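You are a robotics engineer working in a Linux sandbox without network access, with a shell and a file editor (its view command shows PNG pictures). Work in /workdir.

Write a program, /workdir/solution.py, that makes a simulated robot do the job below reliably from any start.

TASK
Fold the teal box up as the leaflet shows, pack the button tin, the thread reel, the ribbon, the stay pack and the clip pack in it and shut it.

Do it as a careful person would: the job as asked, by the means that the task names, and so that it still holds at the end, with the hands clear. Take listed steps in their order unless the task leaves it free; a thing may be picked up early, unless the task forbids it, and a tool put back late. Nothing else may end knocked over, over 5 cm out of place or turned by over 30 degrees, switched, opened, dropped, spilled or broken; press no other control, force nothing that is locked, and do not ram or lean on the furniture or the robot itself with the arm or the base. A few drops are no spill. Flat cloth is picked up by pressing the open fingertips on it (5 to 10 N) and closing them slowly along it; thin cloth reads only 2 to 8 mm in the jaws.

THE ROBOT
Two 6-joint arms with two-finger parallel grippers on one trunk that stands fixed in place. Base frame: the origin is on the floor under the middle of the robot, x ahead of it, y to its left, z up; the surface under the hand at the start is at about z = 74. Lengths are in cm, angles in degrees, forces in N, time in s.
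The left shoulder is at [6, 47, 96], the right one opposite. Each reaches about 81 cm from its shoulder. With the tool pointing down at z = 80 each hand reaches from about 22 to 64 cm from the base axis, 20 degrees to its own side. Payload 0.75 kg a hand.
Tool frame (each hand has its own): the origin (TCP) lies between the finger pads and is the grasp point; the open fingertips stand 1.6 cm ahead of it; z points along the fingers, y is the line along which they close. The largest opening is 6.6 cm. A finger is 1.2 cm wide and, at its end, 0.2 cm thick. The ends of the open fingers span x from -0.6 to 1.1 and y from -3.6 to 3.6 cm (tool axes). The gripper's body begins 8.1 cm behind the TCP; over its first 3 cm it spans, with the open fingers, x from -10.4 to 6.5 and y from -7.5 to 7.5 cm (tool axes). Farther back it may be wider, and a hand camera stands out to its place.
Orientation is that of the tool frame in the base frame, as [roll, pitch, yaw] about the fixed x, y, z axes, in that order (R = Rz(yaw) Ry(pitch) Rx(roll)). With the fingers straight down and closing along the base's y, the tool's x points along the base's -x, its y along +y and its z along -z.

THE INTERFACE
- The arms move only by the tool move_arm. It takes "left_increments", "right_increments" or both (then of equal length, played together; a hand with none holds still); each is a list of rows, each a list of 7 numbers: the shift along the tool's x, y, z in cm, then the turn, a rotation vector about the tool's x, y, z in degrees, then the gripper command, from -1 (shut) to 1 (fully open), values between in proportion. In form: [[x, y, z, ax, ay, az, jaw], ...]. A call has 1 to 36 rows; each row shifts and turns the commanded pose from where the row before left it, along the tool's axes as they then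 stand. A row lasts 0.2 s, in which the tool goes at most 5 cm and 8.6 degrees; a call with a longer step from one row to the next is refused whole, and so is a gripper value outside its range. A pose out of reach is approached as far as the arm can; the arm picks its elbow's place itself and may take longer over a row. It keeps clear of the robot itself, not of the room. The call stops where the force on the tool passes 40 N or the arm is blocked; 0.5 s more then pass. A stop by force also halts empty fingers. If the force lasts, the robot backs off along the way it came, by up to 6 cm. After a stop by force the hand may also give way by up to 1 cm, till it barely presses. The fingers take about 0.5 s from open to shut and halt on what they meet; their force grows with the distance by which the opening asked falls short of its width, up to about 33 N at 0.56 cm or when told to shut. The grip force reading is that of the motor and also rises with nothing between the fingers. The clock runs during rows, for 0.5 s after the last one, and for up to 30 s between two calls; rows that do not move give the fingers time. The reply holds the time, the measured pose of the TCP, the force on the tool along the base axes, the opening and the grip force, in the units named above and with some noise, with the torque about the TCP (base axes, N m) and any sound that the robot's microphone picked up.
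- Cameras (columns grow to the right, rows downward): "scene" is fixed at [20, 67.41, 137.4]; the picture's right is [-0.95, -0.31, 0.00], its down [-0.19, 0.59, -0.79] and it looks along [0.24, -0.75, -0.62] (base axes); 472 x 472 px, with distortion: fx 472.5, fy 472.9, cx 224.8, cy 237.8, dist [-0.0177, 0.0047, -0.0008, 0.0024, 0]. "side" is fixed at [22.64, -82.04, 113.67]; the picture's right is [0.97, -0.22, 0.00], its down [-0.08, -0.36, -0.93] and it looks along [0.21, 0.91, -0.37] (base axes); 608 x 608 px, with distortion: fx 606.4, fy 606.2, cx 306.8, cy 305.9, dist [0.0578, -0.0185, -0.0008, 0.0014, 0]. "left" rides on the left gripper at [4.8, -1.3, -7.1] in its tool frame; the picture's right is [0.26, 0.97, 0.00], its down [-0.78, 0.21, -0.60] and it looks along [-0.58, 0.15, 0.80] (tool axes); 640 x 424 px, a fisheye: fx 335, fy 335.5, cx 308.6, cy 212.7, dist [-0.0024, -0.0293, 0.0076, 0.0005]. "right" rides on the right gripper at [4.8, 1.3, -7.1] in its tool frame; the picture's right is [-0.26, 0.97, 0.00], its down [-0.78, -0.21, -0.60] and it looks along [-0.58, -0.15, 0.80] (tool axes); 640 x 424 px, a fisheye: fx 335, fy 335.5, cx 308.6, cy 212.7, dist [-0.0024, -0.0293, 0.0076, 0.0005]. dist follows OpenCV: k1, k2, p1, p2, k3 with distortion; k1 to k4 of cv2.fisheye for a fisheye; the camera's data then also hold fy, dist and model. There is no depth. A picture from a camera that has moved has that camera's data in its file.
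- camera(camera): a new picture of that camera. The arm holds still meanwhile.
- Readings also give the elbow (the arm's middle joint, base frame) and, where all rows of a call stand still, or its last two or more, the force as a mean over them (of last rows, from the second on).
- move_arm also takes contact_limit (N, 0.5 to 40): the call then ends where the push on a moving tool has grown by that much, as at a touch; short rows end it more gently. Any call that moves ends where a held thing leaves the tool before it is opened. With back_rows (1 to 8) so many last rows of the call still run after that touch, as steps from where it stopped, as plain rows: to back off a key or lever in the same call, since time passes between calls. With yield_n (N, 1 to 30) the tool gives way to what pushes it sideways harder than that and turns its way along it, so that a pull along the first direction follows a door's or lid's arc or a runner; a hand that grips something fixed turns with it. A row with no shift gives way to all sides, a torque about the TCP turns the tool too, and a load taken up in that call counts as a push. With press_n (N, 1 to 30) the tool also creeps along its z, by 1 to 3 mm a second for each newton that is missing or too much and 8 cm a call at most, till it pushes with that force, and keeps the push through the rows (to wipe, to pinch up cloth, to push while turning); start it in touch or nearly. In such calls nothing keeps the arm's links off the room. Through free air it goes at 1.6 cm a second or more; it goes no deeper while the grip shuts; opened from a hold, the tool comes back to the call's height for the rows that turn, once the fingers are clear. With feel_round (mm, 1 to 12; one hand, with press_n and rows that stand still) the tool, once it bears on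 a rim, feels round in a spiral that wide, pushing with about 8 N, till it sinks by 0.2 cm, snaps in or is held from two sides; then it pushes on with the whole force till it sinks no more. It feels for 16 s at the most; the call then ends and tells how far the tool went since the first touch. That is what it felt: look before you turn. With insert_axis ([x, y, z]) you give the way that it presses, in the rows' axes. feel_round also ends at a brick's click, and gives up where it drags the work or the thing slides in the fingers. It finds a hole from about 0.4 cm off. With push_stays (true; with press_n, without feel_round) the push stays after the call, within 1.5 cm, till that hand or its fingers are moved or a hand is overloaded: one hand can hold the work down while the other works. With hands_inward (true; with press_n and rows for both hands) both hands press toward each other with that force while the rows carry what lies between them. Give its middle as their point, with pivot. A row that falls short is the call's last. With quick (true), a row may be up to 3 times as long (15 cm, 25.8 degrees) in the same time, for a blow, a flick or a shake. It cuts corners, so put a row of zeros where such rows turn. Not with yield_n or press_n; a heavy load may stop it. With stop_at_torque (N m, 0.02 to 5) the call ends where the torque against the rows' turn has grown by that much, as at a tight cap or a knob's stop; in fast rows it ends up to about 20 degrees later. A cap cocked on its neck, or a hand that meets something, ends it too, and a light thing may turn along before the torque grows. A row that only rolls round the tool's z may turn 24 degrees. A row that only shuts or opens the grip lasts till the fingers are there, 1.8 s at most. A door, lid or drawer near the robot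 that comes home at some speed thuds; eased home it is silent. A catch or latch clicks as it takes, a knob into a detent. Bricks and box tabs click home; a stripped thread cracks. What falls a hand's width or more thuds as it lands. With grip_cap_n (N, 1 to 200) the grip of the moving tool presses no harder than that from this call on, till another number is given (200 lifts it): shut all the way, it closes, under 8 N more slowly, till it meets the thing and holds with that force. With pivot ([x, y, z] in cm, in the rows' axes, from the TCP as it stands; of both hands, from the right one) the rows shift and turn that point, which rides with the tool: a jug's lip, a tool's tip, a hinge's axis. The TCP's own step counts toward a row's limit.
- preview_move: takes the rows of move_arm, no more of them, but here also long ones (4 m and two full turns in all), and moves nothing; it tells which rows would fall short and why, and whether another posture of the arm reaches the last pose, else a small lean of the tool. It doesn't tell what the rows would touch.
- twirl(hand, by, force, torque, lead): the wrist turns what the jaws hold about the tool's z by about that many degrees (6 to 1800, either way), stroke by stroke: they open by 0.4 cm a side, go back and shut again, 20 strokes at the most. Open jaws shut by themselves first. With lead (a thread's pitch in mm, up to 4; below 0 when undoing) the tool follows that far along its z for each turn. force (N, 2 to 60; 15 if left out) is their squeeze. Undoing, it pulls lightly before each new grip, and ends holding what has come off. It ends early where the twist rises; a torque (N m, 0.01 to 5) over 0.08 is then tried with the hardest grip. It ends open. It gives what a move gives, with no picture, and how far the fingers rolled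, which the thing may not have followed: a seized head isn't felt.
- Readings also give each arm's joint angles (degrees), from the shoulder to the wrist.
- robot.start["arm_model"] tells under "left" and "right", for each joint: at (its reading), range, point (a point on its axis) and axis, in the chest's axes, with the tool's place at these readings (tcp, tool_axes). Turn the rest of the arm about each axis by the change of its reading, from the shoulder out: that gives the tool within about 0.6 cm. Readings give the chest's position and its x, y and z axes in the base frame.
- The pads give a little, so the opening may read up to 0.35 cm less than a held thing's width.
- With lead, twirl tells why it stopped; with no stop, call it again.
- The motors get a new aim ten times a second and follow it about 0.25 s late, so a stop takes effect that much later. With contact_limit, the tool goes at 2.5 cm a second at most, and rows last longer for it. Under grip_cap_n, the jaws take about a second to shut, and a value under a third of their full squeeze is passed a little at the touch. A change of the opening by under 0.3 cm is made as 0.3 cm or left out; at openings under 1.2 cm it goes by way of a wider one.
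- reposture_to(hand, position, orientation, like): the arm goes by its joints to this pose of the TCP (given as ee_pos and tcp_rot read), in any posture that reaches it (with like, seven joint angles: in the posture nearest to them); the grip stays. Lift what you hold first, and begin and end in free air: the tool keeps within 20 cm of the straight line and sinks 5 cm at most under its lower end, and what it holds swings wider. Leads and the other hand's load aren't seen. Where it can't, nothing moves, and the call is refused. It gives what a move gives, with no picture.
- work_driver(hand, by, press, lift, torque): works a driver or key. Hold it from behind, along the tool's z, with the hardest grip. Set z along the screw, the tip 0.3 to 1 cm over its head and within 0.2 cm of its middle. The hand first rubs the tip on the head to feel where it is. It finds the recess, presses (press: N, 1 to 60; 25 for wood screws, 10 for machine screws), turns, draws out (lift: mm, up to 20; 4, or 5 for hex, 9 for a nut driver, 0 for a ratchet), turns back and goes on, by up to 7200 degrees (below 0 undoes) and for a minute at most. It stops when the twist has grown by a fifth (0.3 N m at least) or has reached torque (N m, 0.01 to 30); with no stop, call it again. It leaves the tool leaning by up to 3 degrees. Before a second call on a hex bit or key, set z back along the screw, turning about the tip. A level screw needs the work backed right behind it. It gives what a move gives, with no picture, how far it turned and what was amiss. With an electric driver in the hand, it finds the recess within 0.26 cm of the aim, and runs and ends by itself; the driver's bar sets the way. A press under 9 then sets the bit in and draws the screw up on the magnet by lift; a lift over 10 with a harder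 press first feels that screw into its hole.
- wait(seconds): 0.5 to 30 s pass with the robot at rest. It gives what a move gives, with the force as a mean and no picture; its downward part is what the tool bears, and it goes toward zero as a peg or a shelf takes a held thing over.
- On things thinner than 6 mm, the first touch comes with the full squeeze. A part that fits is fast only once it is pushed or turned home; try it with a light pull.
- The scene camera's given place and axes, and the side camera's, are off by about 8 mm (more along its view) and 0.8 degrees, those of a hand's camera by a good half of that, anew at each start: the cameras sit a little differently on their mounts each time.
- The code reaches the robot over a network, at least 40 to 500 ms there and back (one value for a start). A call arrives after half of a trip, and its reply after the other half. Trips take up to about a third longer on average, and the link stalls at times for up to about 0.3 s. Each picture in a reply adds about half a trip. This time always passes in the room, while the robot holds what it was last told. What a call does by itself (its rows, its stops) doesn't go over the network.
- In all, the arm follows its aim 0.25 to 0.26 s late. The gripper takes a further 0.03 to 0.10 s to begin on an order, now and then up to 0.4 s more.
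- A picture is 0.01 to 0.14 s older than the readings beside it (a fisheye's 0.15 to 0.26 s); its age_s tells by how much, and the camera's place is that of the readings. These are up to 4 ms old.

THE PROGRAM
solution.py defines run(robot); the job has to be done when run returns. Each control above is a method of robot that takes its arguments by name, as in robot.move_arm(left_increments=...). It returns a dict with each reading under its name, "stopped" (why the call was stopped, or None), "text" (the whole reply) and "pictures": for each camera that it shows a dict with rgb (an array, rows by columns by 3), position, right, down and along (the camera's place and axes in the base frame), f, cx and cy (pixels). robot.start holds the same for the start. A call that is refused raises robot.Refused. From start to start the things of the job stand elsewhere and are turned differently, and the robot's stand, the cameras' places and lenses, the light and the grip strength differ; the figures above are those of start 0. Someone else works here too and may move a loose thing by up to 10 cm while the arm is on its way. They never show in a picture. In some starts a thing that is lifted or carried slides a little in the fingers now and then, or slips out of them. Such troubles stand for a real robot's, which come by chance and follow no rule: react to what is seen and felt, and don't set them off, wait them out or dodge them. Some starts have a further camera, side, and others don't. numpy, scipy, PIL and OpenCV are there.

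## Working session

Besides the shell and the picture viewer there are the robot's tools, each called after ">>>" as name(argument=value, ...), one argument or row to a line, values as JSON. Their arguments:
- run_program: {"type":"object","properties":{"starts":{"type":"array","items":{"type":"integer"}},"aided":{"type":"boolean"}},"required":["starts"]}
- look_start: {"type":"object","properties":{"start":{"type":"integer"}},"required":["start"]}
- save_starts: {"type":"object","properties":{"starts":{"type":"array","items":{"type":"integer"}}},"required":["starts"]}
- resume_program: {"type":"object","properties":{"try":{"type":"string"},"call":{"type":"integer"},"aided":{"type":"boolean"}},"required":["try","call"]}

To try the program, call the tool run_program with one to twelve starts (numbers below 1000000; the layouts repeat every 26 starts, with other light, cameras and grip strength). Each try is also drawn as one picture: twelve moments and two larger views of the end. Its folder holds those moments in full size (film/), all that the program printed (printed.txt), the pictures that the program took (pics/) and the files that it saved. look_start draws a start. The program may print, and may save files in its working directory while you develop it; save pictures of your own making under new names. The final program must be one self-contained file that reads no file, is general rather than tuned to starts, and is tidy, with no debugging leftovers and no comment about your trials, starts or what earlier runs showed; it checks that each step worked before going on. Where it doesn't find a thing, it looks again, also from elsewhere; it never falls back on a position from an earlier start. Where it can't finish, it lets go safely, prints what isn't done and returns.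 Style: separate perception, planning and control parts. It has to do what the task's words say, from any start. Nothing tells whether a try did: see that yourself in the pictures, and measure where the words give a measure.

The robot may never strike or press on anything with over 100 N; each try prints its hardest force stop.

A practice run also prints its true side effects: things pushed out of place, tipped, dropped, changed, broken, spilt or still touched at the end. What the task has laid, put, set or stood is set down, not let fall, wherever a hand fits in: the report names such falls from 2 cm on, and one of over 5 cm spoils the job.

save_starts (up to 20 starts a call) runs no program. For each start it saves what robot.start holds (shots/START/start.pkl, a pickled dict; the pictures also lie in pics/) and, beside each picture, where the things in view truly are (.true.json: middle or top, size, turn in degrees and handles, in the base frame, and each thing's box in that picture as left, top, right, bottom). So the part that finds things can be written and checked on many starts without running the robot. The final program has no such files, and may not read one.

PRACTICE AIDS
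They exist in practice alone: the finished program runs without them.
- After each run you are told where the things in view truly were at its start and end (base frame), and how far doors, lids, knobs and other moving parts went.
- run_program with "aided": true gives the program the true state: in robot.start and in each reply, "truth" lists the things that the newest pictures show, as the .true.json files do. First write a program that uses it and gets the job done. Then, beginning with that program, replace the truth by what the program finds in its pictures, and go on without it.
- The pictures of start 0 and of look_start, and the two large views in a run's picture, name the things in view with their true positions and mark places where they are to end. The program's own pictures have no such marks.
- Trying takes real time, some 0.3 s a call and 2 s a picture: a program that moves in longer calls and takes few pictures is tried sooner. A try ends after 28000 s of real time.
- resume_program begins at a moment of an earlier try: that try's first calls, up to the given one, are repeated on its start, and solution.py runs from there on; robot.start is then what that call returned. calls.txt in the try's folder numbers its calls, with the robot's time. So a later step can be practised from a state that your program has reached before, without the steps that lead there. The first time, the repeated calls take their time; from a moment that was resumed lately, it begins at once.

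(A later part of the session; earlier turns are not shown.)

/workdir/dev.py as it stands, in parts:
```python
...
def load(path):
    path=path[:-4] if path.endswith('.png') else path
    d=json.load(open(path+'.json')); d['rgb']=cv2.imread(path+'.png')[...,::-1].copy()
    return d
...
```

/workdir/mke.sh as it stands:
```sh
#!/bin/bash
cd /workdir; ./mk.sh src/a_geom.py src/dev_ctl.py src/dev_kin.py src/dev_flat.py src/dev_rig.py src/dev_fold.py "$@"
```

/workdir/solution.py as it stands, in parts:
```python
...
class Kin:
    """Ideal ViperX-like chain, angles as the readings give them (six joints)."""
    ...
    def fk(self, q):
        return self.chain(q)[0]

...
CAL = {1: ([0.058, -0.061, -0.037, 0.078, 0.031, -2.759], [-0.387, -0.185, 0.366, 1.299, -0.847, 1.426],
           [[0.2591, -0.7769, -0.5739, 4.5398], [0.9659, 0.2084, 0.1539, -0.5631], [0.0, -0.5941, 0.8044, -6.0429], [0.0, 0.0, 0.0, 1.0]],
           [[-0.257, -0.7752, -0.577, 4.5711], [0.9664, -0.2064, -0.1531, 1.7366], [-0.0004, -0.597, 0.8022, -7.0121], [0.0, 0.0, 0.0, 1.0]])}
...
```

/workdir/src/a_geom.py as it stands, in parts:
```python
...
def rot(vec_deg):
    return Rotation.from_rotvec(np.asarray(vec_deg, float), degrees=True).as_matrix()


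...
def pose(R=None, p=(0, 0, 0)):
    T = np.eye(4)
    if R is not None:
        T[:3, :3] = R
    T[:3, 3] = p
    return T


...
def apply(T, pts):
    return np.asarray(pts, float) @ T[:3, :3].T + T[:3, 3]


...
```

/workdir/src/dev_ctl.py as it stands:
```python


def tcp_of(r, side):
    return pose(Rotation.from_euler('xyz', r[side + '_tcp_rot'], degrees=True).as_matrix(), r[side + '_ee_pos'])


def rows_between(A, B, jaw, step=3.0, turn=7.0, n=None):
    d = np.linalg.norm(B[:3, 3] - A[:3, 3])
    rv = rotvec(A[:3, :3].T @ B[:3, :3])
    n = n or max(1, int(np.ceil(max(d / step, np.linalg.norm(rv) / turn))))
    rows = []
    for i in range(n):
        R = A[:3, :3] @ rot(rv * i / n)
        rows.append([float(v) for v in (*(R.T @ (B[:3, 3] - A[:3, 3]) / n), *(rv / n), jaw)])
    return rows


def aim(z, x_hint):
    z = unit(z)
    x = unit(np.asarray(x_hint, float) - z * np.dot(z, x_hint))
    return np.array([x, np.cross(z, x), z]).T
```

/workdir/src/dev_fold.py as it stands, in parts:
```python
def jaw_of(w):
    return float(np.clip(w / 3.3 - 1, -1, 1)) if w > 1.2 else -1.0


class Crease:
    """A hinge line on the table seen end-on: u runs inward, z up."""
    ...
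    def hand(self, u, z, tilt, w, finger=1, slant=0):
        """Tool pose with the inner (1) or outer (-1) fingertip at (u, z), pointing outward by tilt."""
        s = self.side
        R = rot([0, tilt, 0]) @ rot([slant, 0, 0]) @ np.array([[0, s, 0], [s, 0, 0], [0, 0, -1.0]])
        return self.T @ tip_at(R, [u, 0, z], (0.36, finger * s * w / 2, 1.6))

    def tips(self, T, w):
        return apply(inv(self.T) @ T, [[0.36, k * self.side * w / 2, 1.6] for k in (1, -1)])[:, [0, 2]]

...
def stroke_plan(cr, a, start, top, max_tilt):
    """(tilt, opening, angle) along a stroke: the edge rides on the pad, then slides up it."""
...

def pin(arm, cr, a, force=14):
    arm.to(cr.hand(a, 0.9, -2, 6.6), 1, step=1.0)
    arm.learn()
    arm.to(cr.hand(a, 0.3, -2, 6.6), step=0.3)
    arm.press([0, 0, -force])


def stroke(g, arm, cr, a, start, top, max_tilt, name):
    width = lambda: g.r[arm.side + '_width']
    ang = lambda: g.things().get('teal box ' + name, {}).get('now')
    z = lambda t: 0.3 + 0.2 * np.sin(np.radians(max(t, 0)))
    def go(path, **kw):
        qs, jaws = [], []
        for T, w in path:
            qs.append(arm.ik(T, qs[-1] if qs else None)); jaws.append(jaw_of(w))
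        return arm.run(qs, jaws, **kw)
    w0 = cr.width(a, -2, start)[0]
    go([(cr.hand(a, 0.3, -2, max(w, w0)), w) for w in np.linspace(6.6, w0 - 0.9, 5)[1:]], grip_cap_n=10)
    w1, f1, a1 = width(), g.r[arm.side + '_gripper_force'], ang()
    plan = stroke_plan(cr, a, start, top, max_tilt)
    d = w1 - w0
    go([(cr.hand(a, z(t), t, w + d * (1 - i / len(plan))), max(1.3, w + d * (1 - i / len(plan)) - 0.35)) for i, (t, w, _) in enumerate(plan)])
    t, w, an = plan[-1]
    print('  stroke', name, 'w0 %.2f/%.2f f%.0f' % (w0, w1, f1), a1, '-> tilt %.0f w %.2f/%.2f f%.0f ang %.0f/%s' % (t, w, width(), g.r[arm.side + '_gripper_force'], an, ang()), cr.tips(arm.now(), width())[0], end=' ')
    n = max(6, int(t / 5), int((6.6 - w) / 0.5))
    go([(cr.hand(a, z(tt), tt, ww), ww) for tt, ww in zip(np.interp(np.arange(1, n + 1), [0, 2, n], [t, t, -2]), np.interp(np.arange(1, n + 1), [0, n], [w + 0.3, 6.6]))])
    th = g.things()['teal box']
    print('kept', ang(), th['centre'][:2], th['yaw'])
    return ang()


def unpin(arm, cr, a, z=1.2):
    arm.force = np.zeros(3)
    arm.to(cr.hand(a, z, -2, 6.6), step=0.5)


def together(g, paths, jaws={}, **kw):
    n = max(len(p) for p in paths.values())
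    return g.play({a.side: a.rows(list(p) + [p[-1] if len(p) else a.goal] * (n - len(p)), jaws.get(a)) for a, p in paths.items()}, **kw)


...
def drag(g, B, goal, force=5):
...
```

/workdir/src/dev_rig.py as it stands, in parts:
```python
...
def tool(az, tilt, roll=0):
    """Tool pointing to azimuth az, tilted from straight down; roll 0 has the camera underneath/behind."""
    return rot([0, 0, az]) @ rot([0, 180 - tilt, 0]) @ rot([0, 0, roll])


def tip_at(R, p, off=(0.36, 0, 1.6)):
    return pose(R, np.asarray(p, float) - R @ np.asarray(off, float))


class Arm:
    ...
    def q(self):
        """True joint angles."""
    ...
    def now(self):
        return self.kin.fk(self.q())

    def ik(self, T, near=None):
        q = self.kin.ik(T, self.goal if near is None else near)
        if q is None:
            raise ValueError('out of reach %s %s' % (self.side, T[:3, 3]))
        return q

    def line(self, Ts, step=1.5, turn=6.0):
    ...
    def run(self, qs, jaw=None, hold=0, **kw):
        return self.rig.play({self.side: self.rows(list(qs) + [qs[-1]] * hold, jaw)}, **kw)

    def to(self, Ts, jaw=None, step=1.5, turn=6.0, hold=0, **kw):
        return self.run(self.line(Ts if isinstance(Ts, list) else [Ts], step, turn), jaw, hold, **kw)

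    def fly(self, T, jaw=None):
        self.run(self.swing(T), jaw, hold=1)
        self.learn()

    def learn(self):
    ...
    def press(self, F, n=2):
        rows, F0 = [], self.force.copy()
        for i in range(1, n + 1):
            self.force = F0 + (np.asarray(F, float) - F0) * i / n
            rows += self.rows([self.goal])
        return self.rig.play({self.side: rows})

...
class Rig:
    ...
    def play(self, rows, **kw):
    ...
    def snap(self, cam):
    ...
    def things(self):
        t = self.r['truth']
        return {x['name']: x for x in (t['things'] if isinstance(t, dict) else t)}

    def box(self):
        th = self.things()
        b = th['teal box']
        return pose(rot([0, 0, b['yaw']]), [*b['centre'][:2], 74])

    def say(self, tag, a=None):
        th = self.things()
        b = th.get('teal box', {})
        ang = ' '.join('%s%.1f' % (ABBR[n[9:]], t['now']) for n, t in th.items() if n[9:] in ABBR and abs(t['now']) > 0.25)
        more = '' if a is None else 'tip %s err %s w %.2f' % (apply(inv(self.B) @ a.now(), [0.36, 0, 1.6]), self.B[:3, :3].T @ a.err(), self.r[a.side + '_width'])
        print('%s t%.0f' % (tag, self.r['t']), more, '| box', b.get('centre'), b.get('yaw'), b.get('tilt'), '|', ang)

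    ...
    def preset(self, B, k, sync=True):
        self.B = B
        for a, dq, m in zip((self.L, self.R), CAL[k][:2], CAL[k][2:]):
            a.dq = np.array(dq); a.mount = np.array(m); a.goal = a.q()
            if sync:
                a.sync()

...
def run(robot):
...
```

```bash
cd /workdir && python3 - <<'E'
s=open('src/dev_fold.py').read()
s=s.replace("""    t, w, an = plan[-1]
""","""    t, w, an = plan[-1]
    if top > 120:
        go([(cr.hand(a, z(t), t, w), 0)] * 4, grip_cap_n=14)
""")
s+='''

def fold_side(g, arm, k, y):
    name, ln = ('left side', 'right side')[k > 0], 4.51
    make = lambda: Crease(g.box(), (9.65 * k, y), (-k, 0), ln, -k)
    cr = make()
    arm.fly(cr.hand(1.5, 7, -2, 6.6), 1)
    pin(arm, cr, 1.5)
    r = stroke(g, arm, cr, 1.5, 0, 36, 45, name)
    r = stroke(g, arm, cr, 1.5, r, 90, 45, name)
    unpin(arm, cr, 1.5)
    cr = make()
    a = 6.6 - 0.5 - ln * np.cos(np.radians(r))
    pin(arm, cr, a)
    r = stroke(g, arm, cr, a, r, 142, 38, name)
    unpin(arm, cr, a, 7)


def hold(g, arm, p, R, force=14):
    at = lambda z: tip_at(R, apply(g.box(), [*p, 0.3 + z]), (0.85, 0, 1.6))
    arm.fly(at(7), -1)
    arm.to(at(0.7), step=1.2); arm.learn()
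    arm.to(at(0), step=0.4)
    arm.press([0, 0, -force])


def let_go(arm, z=8):
    arm.force = np.zeros(3)
    arm.goal = arm.q()
    arm.to([pose(None, (0, 0, h)) @ arm.now() for h in (0.5, z)])


def follow(arm, path, **kw):
    qs, jaws = [], []
    for T, w in path:
        qs.append(arm.ik(T, qs[-1] if qs else None)); jaws.append(jaw_of(w))
    return arm.run(qs, jaws, **kw)


def fold_ear(g, arm, kx, ky, lean, slant, side):
    """kx: which side wall, ky: front (-1) or back (1)."""
    name = ('left ', 'right ')[kx > 0] + ('front', 'back')[ky > 0] + ' ear'
    cr = Crease(g.box(), (9.65 * kx, 7.32 * ky), (-kx, 0), 4.51, side)
    sv = -kx * ky          # the ear's way along the crease frame's y
    z, r = 3.0, 3.0
    def at(u, v, w, zz=z):
        return pose(None, cr.T[:3, 1] * v * sv) @ cr.hand(u, zz, 0, w, 1, slant * sv), w
    u0 = -z * np.tan(np.radians(lean))
    arm.fly(at(u0 - 2.4, r, 0, 7)[0], -1)
    arm.to(at(u0 - 2.4, r, 0)[0])
    path = [at(u, r, 0) for u in np.linspace(u0 - 2.4, -0.6, 5)[1:]]
    for ph in np.arange(10, 166, 10):
        c, s = np.cos(np.radians(ph)), np.sin(np.radians(ph))
        u, v = r * s - 0.4 * c, r * c + 0.6 * s
        w = 0 if ph < 30 else min(6.0, (ph - 20) * 0.13) if ph < 100 else max(1.4, u + 0.3 + (160 - ph) * 0.03)
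        path.append(at(u, v, w))
    rep = []
    for i in range(0, len(path), 7):
        follow(arm, path[i:i + 7], grip_cap_n=6)
        th = g.things()
        rep.append([th.get('teal box ' + n, {}).get('now') for n in (name, name.split()[0] + ' side')])
    follow(arm, [at(u + (3.2 - u) * k, v + 1.0 * k, 1.4 + 4.6 * k) for k in np.linspace(0, 1, 6)[1:]] + [at(3.2 + k, v + 1 + 3.0 * k, 6, z + 1.2 * k) for k in (0.33, 0.67, 1)] + [at(4.2, v + 4, 6, z + h) for h in (2.5, 4, 5.5)])
    th = g.things()
    print(name, rep, 'kept', [th.get('teal box ' + n, {}).get('now') for n in (name, name.split()[0] + ' side')], th['teal box']['centre'], th['teal box']['yaw'])
'''
open('src/dev_fold.py','w').write(s)
E
cat > exp/e9.py <<'E'

def work(g):
    L, R = g.L, g.R
    B = pose(rot([0, 0, -2.07]), [39.86, 4.31, 74])
    g.preset(B, 1)
    L.fly(pose(tool(-50, 25, 0), [36, 16, 92]))
    drag(g, B, pose(None, [43, 16.5, 74])); g.say('dragged')
    R.fly(pose(tool(50, 25, 0), [34, -15, 90]))
    fold_side(g, L, -1, 4)
    g.snap('left')
    fold_side(g, L, 1, 6)
    g.snap('left')
    drag(g, g.box(), pose(None, [43, 3, 74])); g.say('dragged')
    g.snap('left'); g.snap('right')
E
./mke.sh exp/e9.py
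```

```text
(no output)
```

>>> run_program(
  starts=[1],
  aided=true,
)

```text
start 1: the program ran to its end; ended at 152 s after 56 calls; force stops 0; side effects: none; picture: runs/019_start1/film.png
truly, at the start (base frame, cm): teal box middle [39.9, 4.3, 74.1], turned -2.0 degrees; button tin middle [37.5, -25.6, 75.9], turned -111.0 degrees; teal box inside top [39.9, 4.5, 74.3], turned -2.0 degrees; thread reel middle [34.4, -33.7, 76.3], turned -111.0 degrees; ribbon middle [45.5, -28.7, 75.7], turned -111.0 degrees; stay pack middle [42.6, -36.6, 75.8], turned -21.0 degrees; clip pack middle [52.6, -33.8, 75.9], turned -111.0 degrees; teal box left front ear middle [27.6, -5.4, 74.1], turned to -0.0 degrees (shut 90.0, open 0.0); teal box left side middle [28.0, 4.7, 74.1], turned to 0.0 degrees (shut 90.0, open 0.0); teal box front wall middle [39.5, -5.6, 74.1], turned to -0.0 degrees (shut 90.0, open 0.0); teal box wall top middle [39.4, -8.2, 74.1], turned to -0.0 degrees (shut 90.0, open 0.0); teal box inner wall middle [39.3, -10.7, 74.1], turned to 0.0 degrees (shut 90.0, open 0.0); teal box left back ear middle [28.3, 14.6, 74.1], turned to 0.0 degrees (shut 90.0, open 0.0); trim board middle [44.0, -32.6, 74.4], turned -111.0 degrees; teal box back wall middle [40.2, 14.2, 74.1], turned to -0.0 degrees (shut 90.0, open 0.0); teal box right front ear middle [51.4, -6.3, 74.1], turned to -0.0 degrees (shut 90.0, open 0.0)
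truly, at the end (base frame, cm): teal box middle [43.8, 4.0, 74.2], turned 0.0 degrees; button tin middle [37.5, -25.6, 75.9], turned -111.0 degrees; teal box inside top [43.8, 4.2, 74.3], turned 0.0 degrees; thread reel middle [34.4, -33.7, 76.3], turned -111.0 degrees; ribbon middle [45.5, -28.7, 75.7], turned -111.0 degrees; stay pack middle [42.6, -36.6, 75.8], turned -21.0 degrees; clip pack middle [52.6, -33.8, 75.9], turned -111.0 degrees; teal box wall top middle [43.8, -8.5, 74.2], turned to 0.1 degrees (shut 90.0, open 0.0); teal box front wall middle [43.8, -5.9, 74.2], turned to -0.0 degrees (shut 90.0, open 0.0); teal box lid middle [43.8, 23.3, 74.1], turned to 0.0 degrees (shut 90.0, open 0.0); teal box inner wall middle [43.8, -11.0, 74.2], turned to -0.0 degrees (shut 90.0, open 0.0); teal box back wall middle [43.8, 13.9, 74.2], turned to -0.0 degrees (shut 90.0, open 0.0); teal box left front ear middle [33.2, -6.2, 76.2], turned to 0.0 degrees (shut 90.0, open 0.0); teal box left lid wing middle [32.9, 23.6, 74.2], turned to 0.0 degrees (shut 90.0, open 0.0); teal box left back ear middle [33.2, 13.9, 76.2], turned to 0.0 degrees (shut 90.0, open 0.0); teal box right front ear middle [55.3, -6.2, 75.5], turned to 0.0 degrees (shut 90.0, open 0.0)
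truly, parts that move: teal box left front ear turns from 90 (shut) to 0 (open) degrees: -0 at the start, -0 to -0 on the way, 0 at the end; teal box left side turns from 90 (shut) to 0 (open) degrees: 0 at the start, 0 to 121.3 on the way, 63.8 at the end; teal box front wall turns from 90 (shut) to 0 (open) degrees: -0 at the start, -0 to 0.3 on the way, -0 at the end; teal box wall top turns from 90 (shut) to 0 (open) degrees: -0 at the start, -0 to 0.1 on the way, 0.1 at the end; teal box inner wall turns from 90 (shut) to 0 (open) degrees: 0 at the start, 0 to 0 on the way, -0 at the end; teal box left back ear turns from 90 (shut) to 0 (open) degrees: 0 at the start, 0 to 0 on the way, 0 at the end; teal box back wall turns from 90 (shut) to 0 (open) degrees: -0 at the start, -0 to -0 on the way, -0 at the end; teal box right front ear turns from 90 (shut) to 0 (open) degrees: -0 at the start, -0 to -0 on the way, 0 at the end
drag err [array([0.25, 0.54, 0.08]), array([ 0.03, -0.23,  0.13])]
dragged t20  | box [43.0, 15.6, 74.2] -1.0 0 | 
  stroke left side w0 6.02/5.84 f10 0.1 -> tilt 25 w 5.73/5.38 f0 ang 36/3.4 [1.45 0.36] kept 3.4 [43.0, 15.6] -1.0
  stroke left side w0 5.99/5.81 f10 3.7 -> tilt 43 w 5.20/4.95 f7 ang 62/60.3 [1.26 0.42] kept 27.1 [43.2, 15.5] -1.0
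  stroke left side w0 5.92/5.87 f8 27.5 -> tilt 37 w 4.36/0.26 f13 ang 87/121.3 [0.64 0.57] kept 64.3 [44.5, 15.5] -1.0
  stroke right side w0 6.02/5.91 f8 1.0 -> tilt 25 w 5.73/5.25 f0 ang 36/6.4 [1.64 0.38] kept 6.4 [44.1, 15.6] -1.0
  stroke right side w0 5.95/5.81 f10 6.6 -> tilt 44 w 5.08/4.79 f2 ang 66/59.7 [1.59 0.47] kept 26.4 [43.7, 15.6] 0.0
  stroke right side w0 5.92/5.21 f5 29.7 -> tilt 37 w 4.38/3.23 f11 ang 86/68.6 [2.03 0.74] kept 36.9 [41.7, 15.6] 1.0
drag err [array([0.19, 0.19, 0.04]), array([ 0.57, -0.51,  0.05])]
dragged t152  | box [43.8, 4.0, 74.2] 0.0 0 |
```

```bash
cd /workdir && python3 - <<'E'
s=open('src/dev_fold.py').read()
i=s.index('def pin(');j=s.index('def together')
s=s[:i]+'''def pin(arm, cr, a, force=16):
    arm.to(cr.hand(a, 0.9, -2.2, 6.6), 1, step=1.0)
    arm.learn()
    rows = arm.rows(arm.line([cr.hand(a, 0.3, -2.2, 6.6)], step=0.3))
    for k in (0.5, 1):
        arm.force = np.array([0, 0, -force * k])
        rows += arm.rows([arm.goal])
    arm.rig.play({arm.side: rows})


def stroke(g, arm, cr, a, start, top, name):
    width = lambda: g.r[arm.side + '_width']
    force = lambda: g.r[arm.side + '_gripper_force']
    ang = lambda: g.things().get('teal box ' + name, {}).get('now')
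    z = lambda t: 0.3 + 0.2 * np.sin(np.radians(max(t, 0)))
    w0 = cr.width(a, -2.2, start)[0]
    follow(arm, [(cr.hand(a, 0.3, -2.2, max(w, w0 - 0.2)), w) for w in np.linspace(6.6, w0 - 0.8, 5)[1:]], grip_cap_n=12)
    w1, f1, a1 = width(), force(), ang()
    plan = stroke_plan(cr, a, start, top, 33)
    if plan[-1][2] < top:
        plan = stroke_plan(cr, a, start, top, 46)
    d = min(w1 - w0, 0)
    path = [(cr.hand(a, z(t), t, w + d * (1 - i / len(plan))), max(1.3, w + d * (1 - i / len(plan)) - 0.6)) for i, (t, w, _) in enumerate(plan)]
    follow(arm, path + path[-1:] * (3 if plan[-1][2] > 120 else 0))
    t, w, an = plan[-1]
    print(' ', name, 'a %.1f w0 %.2f/%.2f f%.0f' % (a, w0, w1, f1), a1, '-> tilt %.0f w %.2f/%.2f f%.0f ang %.0f/%s' % (t, w, width(), force(), an, ang()), cr.tips(arm.now(), width())[0], end=' ')
    n = max(6, int(t / 5), int((6.6 - w) / 0.5))
    follow(arm, [(cr.hand(a, z(tt), tt, ww), ww) for tt, ww in zip(np.interp(np.arange(1, n + 1), [0, 2, n], [t, t, -2.2]), np.interp(np.arange(1, n + 1), [0, n], [w + 0.3, 6.6]))])
    th = g.things()['teal box']
    print('kept', ang(), th['centre'][:2], th['yaw'])
    return an


def unpin(arm, cr, a, z=1.2):
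    arm.force = np.zeros(3)
    arm.to(cr.hand(a, z, -2.2, 6.6), step=0.5)


'''+s[j:]
i=s.index('def fold_side(');j=s.index('def hold(')
s=s[:i]+'''def fold_side(g, arm, k, y):
    name, ln = ('left side', 'right side')[k > 0], 4.51
    make = lambda: Crease(g.box(), (9.65 * k, y), (-k, 0), ln, -k)
    arm.fly(make().hand(1.5, 7, -2, 6.6), 1)
    for _ in range(7):
        cr, r = make(), g.things()['teal box ' + name]['now']
        a = min(3.2, 6.6 - 0.55 - ln * np.cos(np.radians(r)))
        pin(arm, cr, a)
        an = stroke(g, arm, cr, a, r, 30 if r < 2.5 else 144, name)
        unpin(arm, cr, a)
        g.snap(arm.side)
        if an > 140 and g.things()['teal box ' + name]['now'] > 72:
            break
    unpin(arm, cr, a, 7)


'''+s[j:]
open('src/dev_fold.py','w').write(s)
E
./mke.sh exp/e9.py
```

```text
(no output)
```

>>> run_program(
  starts=[1],
  aided=true,
)

```text
start 1: the program ran to its end; ended at 199 s after 92 calls; force stops 0; side effects: none; picture: runs/020_start1/film.png
truly, at the start (base frame, cm): teal box middle [39.9, 4.3, 74.1], turned -2.0 degrees; button tin middle [37.5, -25.6, 75.9], turned -111.0 degrees; teal box inside top [39.9, 4.5, 74.3], turned -2.0 degrees; thread reel middle [34.4, -33.7, 76.3], turned -111.0 degrees; ribbon middle [45.5, -28.7, 75.7], turned -111.0 degrees; stay pack middle [42.6, -36.6, 75.8], turned -21.0 degrees; clip pack middle [52.6, -33.8, 75.9], turned -111.0 degrees; teal box left front ear middle [27.6, -5.4, 74.1], turned to -0.0 degrees (shut 90.0, open 0.0); teal box left side middle [28.0, 4.7, 74.1], turned to 0.0 degrees (shut 90.0, open 0.0); teal box front wall middle [39.5, -5.6, 74.1], turned to -0.0 degrees (shut 90.0, open 0.0); teal box wall top middle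 [39.4, -8.2, 74.1], turned to -0.0 degrees (shut 90.0, open 0.0); teal box inner wall middle [39.3, -10.7, 74.1], turned to 0.0 degrees (shut 90.0, open 0.0); teal box left back ear middle [28.3, 14.6, 74.1], turned to 0.0 degrees (shut 90.0, open 0.0); trim board middle [44.0, -32.6, 74.4], turned -111.0 degrees; teal box back wall middle [40.2, 14.2, 74.1], turned to -0.0 degrees (shut 90.0, open 0.0); teal box right front ear middle [51.4, -6.3, 74.1], turned to -0.0 degrees (shut 90.0, open 0.0)
truly, at the end (base frame, cm): teal box middle [43.0, 4.3, 74.2], turned 2.0 degrees; button tin middle [37.5, -25.6, 75.9], turned -111.0 degrees; teal box inside top [43.0, 4.5, 74.3], turned 2.0 degrees; thread reel middle [34.4, -33.7, 76.3], turned -111.0 degrees; ribbon middle [45.5, -28.7, 75.7], turned -111.0 degrees; stay pack middle [42.6, -36.6, 75.8], turned -21.0 degrees; clip pack middle [52.6, -33.8, 75.9], turned -111.0 degrees; teal box wall top middle [43.4, -8.2, 74.2], turned to 0.1 degrees (shut 90.0, open 0.0); teal box front wall middle [43.3, -5.6, 74.2], turned to -0.0 degrees (shut 90.0, open 0.0); teal box inner wall middle [43.5, -10.8, 74.2], turned to -0.0 degrees (shut 90.0, open 0.0); teal box lid middle [42.3, 23.6, 74.1], turned to 0.0 degrees (shut 90.0, open 0.0); teal box left front ear middle [33.0, -6.2, 76.3], turned to -0.3 degrees (shut 90.0, open 0.0); teal box back wall middle [42.6, 14.2, 74.2], turned to -0.0 degrees (shut 90.0, open 0.0); teal box right front ear middle [54.0, -5.5, 76.2], turned to 0.0 degrees (shut 90.0, open 0.0); teal box right back ear middle [53.3, 14.5, 76.2], turned to 0.0 degrees (shut 90.0, open 0.0); teal box right lid wing middle [53.2, 24.3, 74.2], turned to 0.0 degrees (shut 90.0, open 0.0)
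truly, parts that move: teal box left front ear turns from 90 (shut) to 0 (open) degrees: -0 at the start, -7.6 to -0 on the way, -0.3 at the end; teal box left side turns from 90 (shut) to 0 (open) degrees: 0 at the start, 0 to 137.3 on the way, 74.1 at the end; teal box front wall turns from 90 (shut) to 0 (open) degrees: -0 at the start, -0 to 0.1 on the way, -0 at the end; teal box wall top turns from 90 (shut) to 0 (open) degrees: -0 at the start, -0 to 0.1 on the way, 0.1 at the end; teal box inner wall turns from 90 (shut) to 0 (open) degrees: 0 at the start, 0 to 0 on the way, -0 at the end; teal box left back ear turns from 90 (shut) to 0 (open) degrees: 0 at the start, -7.5 to 0 on the way, -0.3 at the end; teal box back wall turns from 90 (shut) to 0 (open) degrees: -0 at the start, -0 to 0.1 on the way, -0 at the end; teal box right front ear turns from 90 (shut) to 0 (open) degrees: -0 at the start, -0 to -0 on the way, 0 at the end
drag err [array([0.15, 0.68, 0.07]), array([ 0.07, -0.28,  0.13])]
dragged t20  | box [43.1, 15.6, 74.2] 0.0 0 | 
  left side a 1.5 w0 6.06/5.84 f10 0.6 -> tilt 20 w 5.85/5.64 f9 ang 30/29.8 [1.43 0.35] kept 9.0 [43.1, 15.6] 0.0
  left side a 1.6 w0 5.99/5.78 f10 9.5 -> tilt 43 w 5.06/4.75 f9 ang 69/66.0 [1.24 0.45] kept 30.1 [43.3, 15.5] -1.0
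   !! 70.8 ['stopped in row 30 (left hand): the held thing left the tool; the commanded pose is now the measured one']
  left side a 2.1 w0 5.84/5.21 f5 44.1 -> tilt 46 w 1.18/1.39 f5 ang 144/137.3 [1.89 0.41] kept 75.0 [43.6, 15.9] 0.0
  right side a 1.5 w0 6.06/5.48 f6 0.9 -> tilt 20 w 5.85/5.02 f0 ang 30/0.0 [1.39 0.38] kept 0.0 [42.9, 15.9] 0.0
  right side a 1.5 w0 6.06/5.84 f10 0.9 -> tilt 20 w 5.85/5.12 f0 ang 30/4.6 [1.52 0.38] kept 4.6 [42.4, 15.9] 1.0
  right side a 1.6 w0 6.03/5.31 f3 6.0 -> tilt 44 w 5.18/4.46 f0 ang 64/27.9 [1.43 0.46] kept 23.2 [41.0, 16.0] 2.0
  right side a 1.9 w0 5.89/5.28 f4 25.4 -> tilt 44 w 4.28/3.73 f4 ang 89/74.8 [1.53 0.46] kept 35.1 [39.8, 16.0] 3.0
  right side a 2.4 w0 5.81/5.12 f2 44.5 -> tilt 33 w 1.42/1.45 f2 ang 144/117.0 [2.1  0.45] kept 63.8 [39.1, 16.2] 4.0
  right side a 3.2 w0 4.81/4.09 f3 73.2 -> tilt 24 w 2.13/1.68 f4 ang 144/113.0 [3.   0.37] kept 64.1 [37.7, 16.2] 5.0
  right side a 3.2 w0 4.78/4.19 f2 73.6 -> tilt 22 w 2.16/1.62 f3 ang 144/112.5 [2.7 0.4] kept 64.3 [36.3, 16.0] 6.0
drag err [array([ 0.37, -0.08,  0.05]), array([0.4 , 0.05, 0.05])]
dragged t199  | box [43.0, 4.3, 74.2] 2.0 0 | LFE-0.3
```

```bash
cd /workdir && cat > t_log.py <<'E'
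import sys,pickle
exec(open('/workdir/solution.py').read())
np.set_printoptions(precision=2,suppress=True,linewidth=200)
LOG=pickle.load(open(f'runs/{sys.argv[1]}/log.pkl','rb'))
t0,t1=float(sys.argv[2]),float(sys.argv[3])
t=0
for e in LOG:
    if e[0]=='move':
        t=e[7]
        if t0<=t<=t1:
            k=Kin(e[1]);T=k.fk(e[3]);G=k.fk(e[2])
            dq=np.array(CAL[1][e[1]=='right']);qc=k.ik(e[6],e[3]); qc=qc+dq if qc is not None else np.zeros(6)
            print(e[1][0],'%.0f'%t,apply(T,[.36,0,1.6]),'err',apply(T,[.36,0,1.6])-apply(G,[.36,0,1.6]),'cmd-q',qc-e[3],'lead',e[4][:3],'q2 %.0f'%e[3][2])
    elif e[0]=='lag' and t0<=t<=t1: print('   learn',e[3])
E
python3 t_log.py 020_start1 26 42;echo; python3 t_log.py 020_start1 72 112
```

```text
l 28 [31.74 19.55 74.88] err [ 0.05 -0.05  0.11] cmd-q [ 0.12 -0.16  0.21 -0.18 -0.67 -0.01] lead [1. 1. 1.] q2 115
   learn [-0.12  0.16 -0.21  0.18  0.67  0.01]
l 30 [31.66 19.56 74.17] err [-0.03 -0.04 -0.  ] cmd-q [-0.07  1.14  0.75  0.32 -0.26 -0.29] lead [1.   1.   0.99] q2 116
l 36 [31.93 19.6  74.19] err [-0.13 -0.    0.  ] cmd-q [-0.27  1.15 -0.1   0.16  0.17 -0.07] lead [-1.  1. -1.] q2 115
l 38 [32.23 19.56 75.31] err [-0.04 -0.04 -0.08] cmd-q [-0.52  1.03 -0.19  0.11 -0.28 -0.63] lead [-1.  1. -1.] q2 99
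l 40 [31.71 19.54 74.16] err [ 0.02 -0.06 -0.01] cmd-q [ 0.13 -0.26  0.87 -0.22 -0.28  0.48] lead [ 1. -1.  1.] q2 115
l 42 [31.45 19.86 74.79] err [-0.25  0.26 -0.28] cmd-q [ 0.05 -1.93  0.01  0.05 -0.16 -0.  ] lead [ 1.   -1.    0.92] q2 115

l 74 [32.69 19.93 74.16] err [ 0.11  0.14 -0.01] cmd-q [ 0.22 -0.14  0.71  0.43 -0.11 -0.23] lead [ 1. -1.  1.] q2 115
l 75 [32.6  19.83 75.46] err [0.02 0.04 0.39] cmd-q [ 0.12 -0.72 -0.29  0.09  0.28  0.08] lead [ 1.   -1.    0.92] q2 115
l 78 [32.84 19.52 81.47] err [ 0.27 -0.27  0.6 ] cmd-q [-0.05 -0.68 -0.75  0.53  0.36 -0.6 ] lead [ 1. -1. -1.] q2 113
l 81 [55.41 21.98 82.02] err [0.36 0.08 1.13] cmd-q [ 0.2   1.06 -1.49 -0.17  0.66 -0.22] lead [-1.  1. -1.] q2 55
   learn [-0.2  -1.06  1.49  0.17 -0.66  0.22]
l 84 [55.28 21.95 75.15] err [0.27 0.05 0.38] cmd-q [ 0.13  0.9  -0.42 -0.11  0.21 -0.06] lead [-1.  1.  1.] q2 57
   learn [-0.13 -0.9   0.42  0.11 -0.21  0.06]
l 85 [55.04 22.08 74.19] err [0.03 0.18 0.01] cmd-q [ 0.29  2.71  0.47 -0.47 -0.14  0.54] lead [-1.    1.    0.98] q2 57
l 88 [54.79 22.1  74.25] err [0.15 0.2  0.06] cmd-q [ 0.36  0.31  0.57 -0.18 -0.03  0.33] lead [ 0.15 -1.    1.  ] q2 58
l 90 [54.22 22.28 75.24] err [-0.19  0.38 -0.15] cmd-q [0.46 0.34 0.65 0.   0.   0.04] lead [ 1. -1.  1.] q2 86
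l 92 [54.93 22.09 74.19] err [-0.08  0.19  0.01] cmd-q [ 0.05  2.41  0.01  0.1  -0.41  0.15] lead [-1.  1. -1.] q2 56
l 93 [55.44 21.68 75.85] err [ 0.43 -0.22  0.77] cmd-q [ 0.06 -1.2  -0.87 -0.3   0.43  0.27] lead [-1. -1. -1.] q2 56
l 94 [54.68 21.75 75.39] err [ 0.37 -0.15  0.62] cmd-q [ 0.25 -1.24  0.01 -0.26 -0.08  0.41] lead [ 1. -1.  1.] q2 59
   learn [-0.25  1.24 -0.01  0.26  0.09 -0.41]
l 96 [54.2  21.86 74.19] err [-0.11 -0.04  0.02] cmd-q [ 0.16  2.6   0.77 -0.34 -0.38  0.49] lead [1.   1.   0.98] q2 60
l 103 [54.02 21.86 74.25] err [ 0.08 -0.04  0.06] cmd-q [ 0.19  0.67  0.85 -0.18 -0.05  0.37] lead [ 1. -1.  1.] q2 61
l 106 [53.44 21.96 75.26] err [-0.3   0.06 -0.13] cmd-q [0.15 0.73 0.76 0.02 0.15 0.21] lead [ 1. -1.  1.] q2 88
l 108 [54.07 21.9  74.19] err [-0.24 -0.    0.02] cmd-q [-0.12  2.76 -0.67 -0.2   0.18  0.56] lead [-1.  1. -1.] q2 60
l 110 [54.72 21.75 75.37] err [ 0.41 -0.15  0.3 ] cmd-q [ 0.07 -1.4  -0.45 -0.23  0.33  0.46] lead [-1. -1. -1.] q2 59
l 111 [53.95 22.07 75.  ] err [ 0.26 -0.03  0.23] cmd-q [ 0.15 -1.39  0.53 -0.15 -0.52  0.17] lead [-0.34 -1.    1.  ] q2 62
   learn [-0.15  1.39 -0.53  0.15  0.52 -0.17]
```

```bash
cd /workdir && cat > t_lag.py <<'E'
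import sys,pickle,glob
exec(open('/workdir/solution.py').read())
np.set_printoptions(precision=2,suppress=True,linewidth=200)
import matplotlib; matplotlib.use('Agg'); import matplotlib.pyplot as plt
D=[]
for f in sorted(glob.glob('runs/*/log.pkl')):
    try: LOG=pickle.load(open(f,'rb'))
    except Exception as e: continue
    for e in LOG:
        if e[0]=='lag' and e[2].shape==(6,4):
            z=apply(Kin(e[1]).fk(e[4]),[.36,0,1.6])[2]
            if z>74.6: D.append((e[1],e[2],e[3],e[4],z))
print(len(D))
fig,ax=plt.subplots(2,3,figsize=(15,8))
for j in range(6):
    for s,m in (('left','o'),('right','x')):
        d=[x for x in D if x[0]==s and abs(x[1][j,2])>.99]
        ax.flat[j].scatter([x[1][j,1] if j not in(0,5) else x[3][j] for x in d],[x[2][j] for x in d],c=['r' if x[1][j,2]<0 else 'b' for x in d],marker=m)
    ax.flat[j].grid()
plt.tight_layout();plt.savefig('v/a.png',dpi=80)
E
python3 t_lag.py
```

```text
Traceback (most recent call last):
  File "/workdir/t_lag.py", line 4, in <module>
    import matplotlib; matplotlib.use('Agg'); import matplotlib.pyplot as plt
    ^^^^^^^^^^^^^^^^^
ModuleNotFoundError: No module named 'matplotlib'
```

View /workdir/v/a.png

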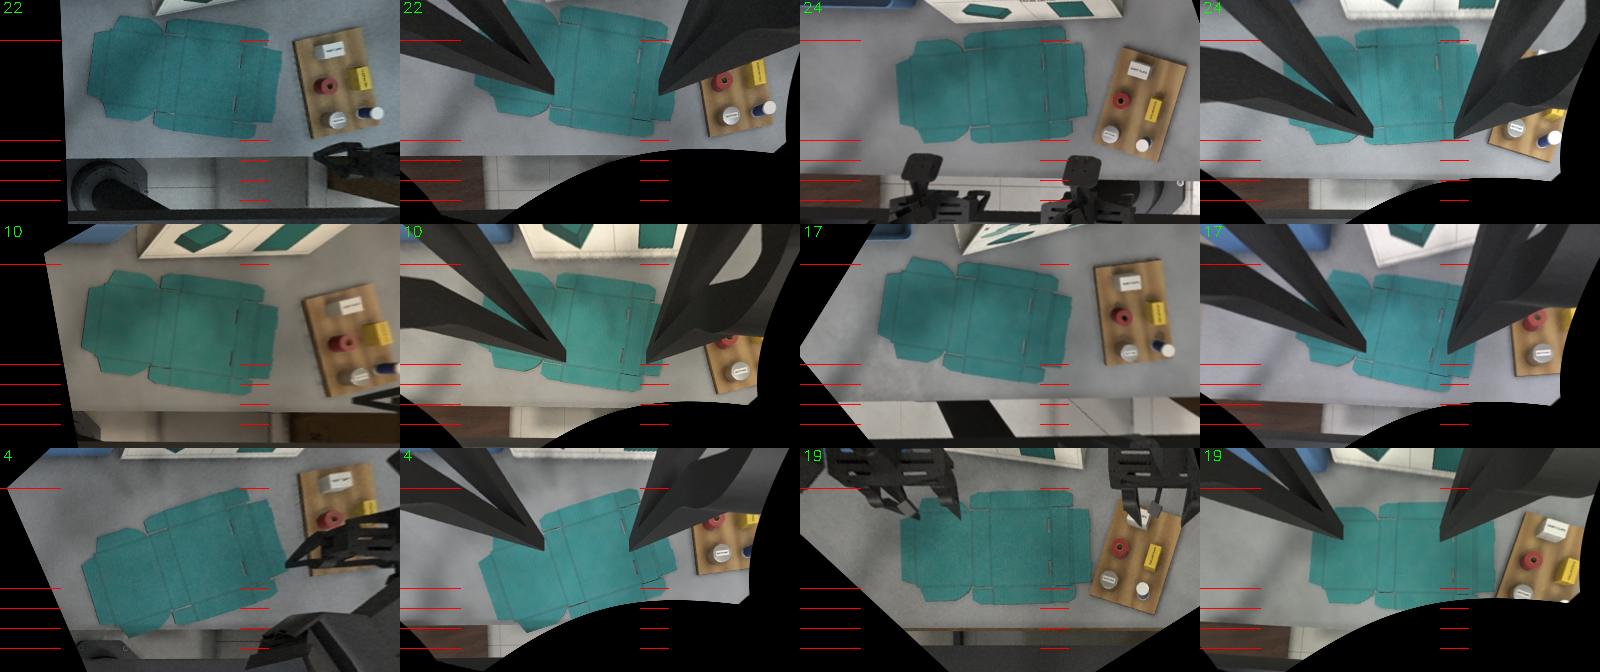

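```bash
cd /workdir && cat > t_lag.py <<'E'
import sys,pickle,glob
exec(open('/workdir/solution.py').read())
np.set_printoptions(precision=2,suppress=True,linewidth=200)
D=[]
for f in sorted(glob.glob('runs/*/log.pkl')):
    if f[5:8] in ('014','015'): continue
    try: LOG=pickle.load(open(f,'rb'))
    except Exception as e: continue
    t=0
    for e in LOG:
        if e[0]=='move' and len(e)>7: t=e[7]
        if f[5:8]=='020' and t>70: break
        if e[0]=='lag' and e[2].shape==(6,4):
            z=apply(Kin(e[1]).fk(e[4]),[.36,0,1.6])[2]
            if z>74.6: D.append((e[1],e[2],e[3],e[4],z))
print(len(D))
for s in ('left','right'):
  for j in range(6):
    d=[x for x in D if x[0]==s and abs(x[1][j,2])>.99]
    A=np.array([x[1][j] for x in d]);b=np.array([x[2][j] for x in d])
    r=least_squares(lambda c:np.r_[A@c-b,c*0.02],np.zeros(4),loss='soft_l1',f_scale=.1)
    print(s,j,len(d),r.x,'mad %.2f'%np.median(abs(r.fun[:-4])))
    if j==1 and s=='left':
        for sg in(1,-1): print(sorted({(round(a[1],2),round(y,1)) for a,y in zip(A.tolist(),b.tolist()) if a[2]*sg>0}))
E
python3 t_lag.py
```

```text
59
left 0 48 [-0.05  0.    0.1   0.  ] mad 0.09
left 1 47 [-0.37  1.58  0.01  0.85] mad 0.08
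[(0.48, 0.8), (0.48, 0.9), (0.67, 1.6), (0.68, 1.3), (0.68, 1.4), (0.69, 1.3), (0.73, 1.2), (0.9, 1.9), (0.98, 2.0), (0.99, 1.8), (1.16, 2.8), (1.23, 2.7)]
[(0.73, 0.1), (0.73, 0.3), (0.73, 0.4), (0.74, 0.2), (0.75, -0.0), (0.75, 0.2), (0.76, 0.2), (0.76, 0.3), (0.78, 0.1), (0.78, 0.2), (0.79, 0.1), (0.79, 0.2), (0.79, 0.3), (0.8, 0.0), (0.81, 0.4), (0.83, 0.2), (0.85, 0.2), (0.93, 0.4), (0.94, 0.2), (0.99, 0.3), (1.0, 0.2), (1.13, 0.6), (1.14, 0.3), (1.18, 0.9), (1.19, 0.9), (1.24, -0.9), (1.24, 0.6)]
left 2 43 [ 0.01  0.49  0.32 -0.01] mad 0.18
left 3 40 [ 0.05 -0.4   0.1   0.85] mad 0.13
left 4 48 [ 0.06  0.26  0.26 -0.05] mad 0.17
left 5 44 [-0.12  0.    0.24  0.  ] mad 0.19
right 0 11 [0.03 0.   0.09 0.  ] mad 0.04
right 1 11 [0.52 0.63 0.59 0.13] mad 0.03
right 2 11 [-0.18  0.51 -0.21  0.48] mad 0.06
right 3 11 [-0.34 -1.16  0.66 -1.16] mad 0.20
right 4 11 [-0.04  0.28  0.16  0.35] mad 0.05
right 5 11 [0.02 0.   0.32 0.  ] mad 0.41
```

```bash
cd /workdir; ls; cat mke.sh; wc -l src/* exp/*; ls runs
```

```text
__pycache__
dev.py
exp
mk.sh
mke.sh
mont.py
pics
runs
shots
solution.py
src
start0
t_cal.py
t_cal2.py
t_fing.py
t_lag.py
t_log.py
t_outline.py
t_outline2.py
t_outline3.py
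t_top.py
v
#!/bin/bash
cd /workdir; ./mk.sh src/a_geom.py src/dev_ctl.py src/dev_kin.py src/dev_flat.py src/dev_rig.py src/dev_fold.py "$@"
   81 src/a_geom.py
   21 src/dev_ctl.py
   93 src/dev_flat.py
  191 src/dev_fold.py
   46 src/dev_kin.py
  261 src/dev_rig.py
   25 exp/e1.py
   24 exp/e2.py
   22 exp/e3.py
   18 exp/e4.py
   27 exp/e5.py
   32 exp/e6.py
   41 exp/e7.py
   34 exp/e8.py
   14 exp/e9.py
  930 total
003_start0
004_start0
005_start1
006_start1
007_start1
008_start1
009_start1
010_start1
011_start1
012_start1
013_start1
014_start1
015_start1
016_start1
017_start1
018_start1
019_start1
020_start1
```

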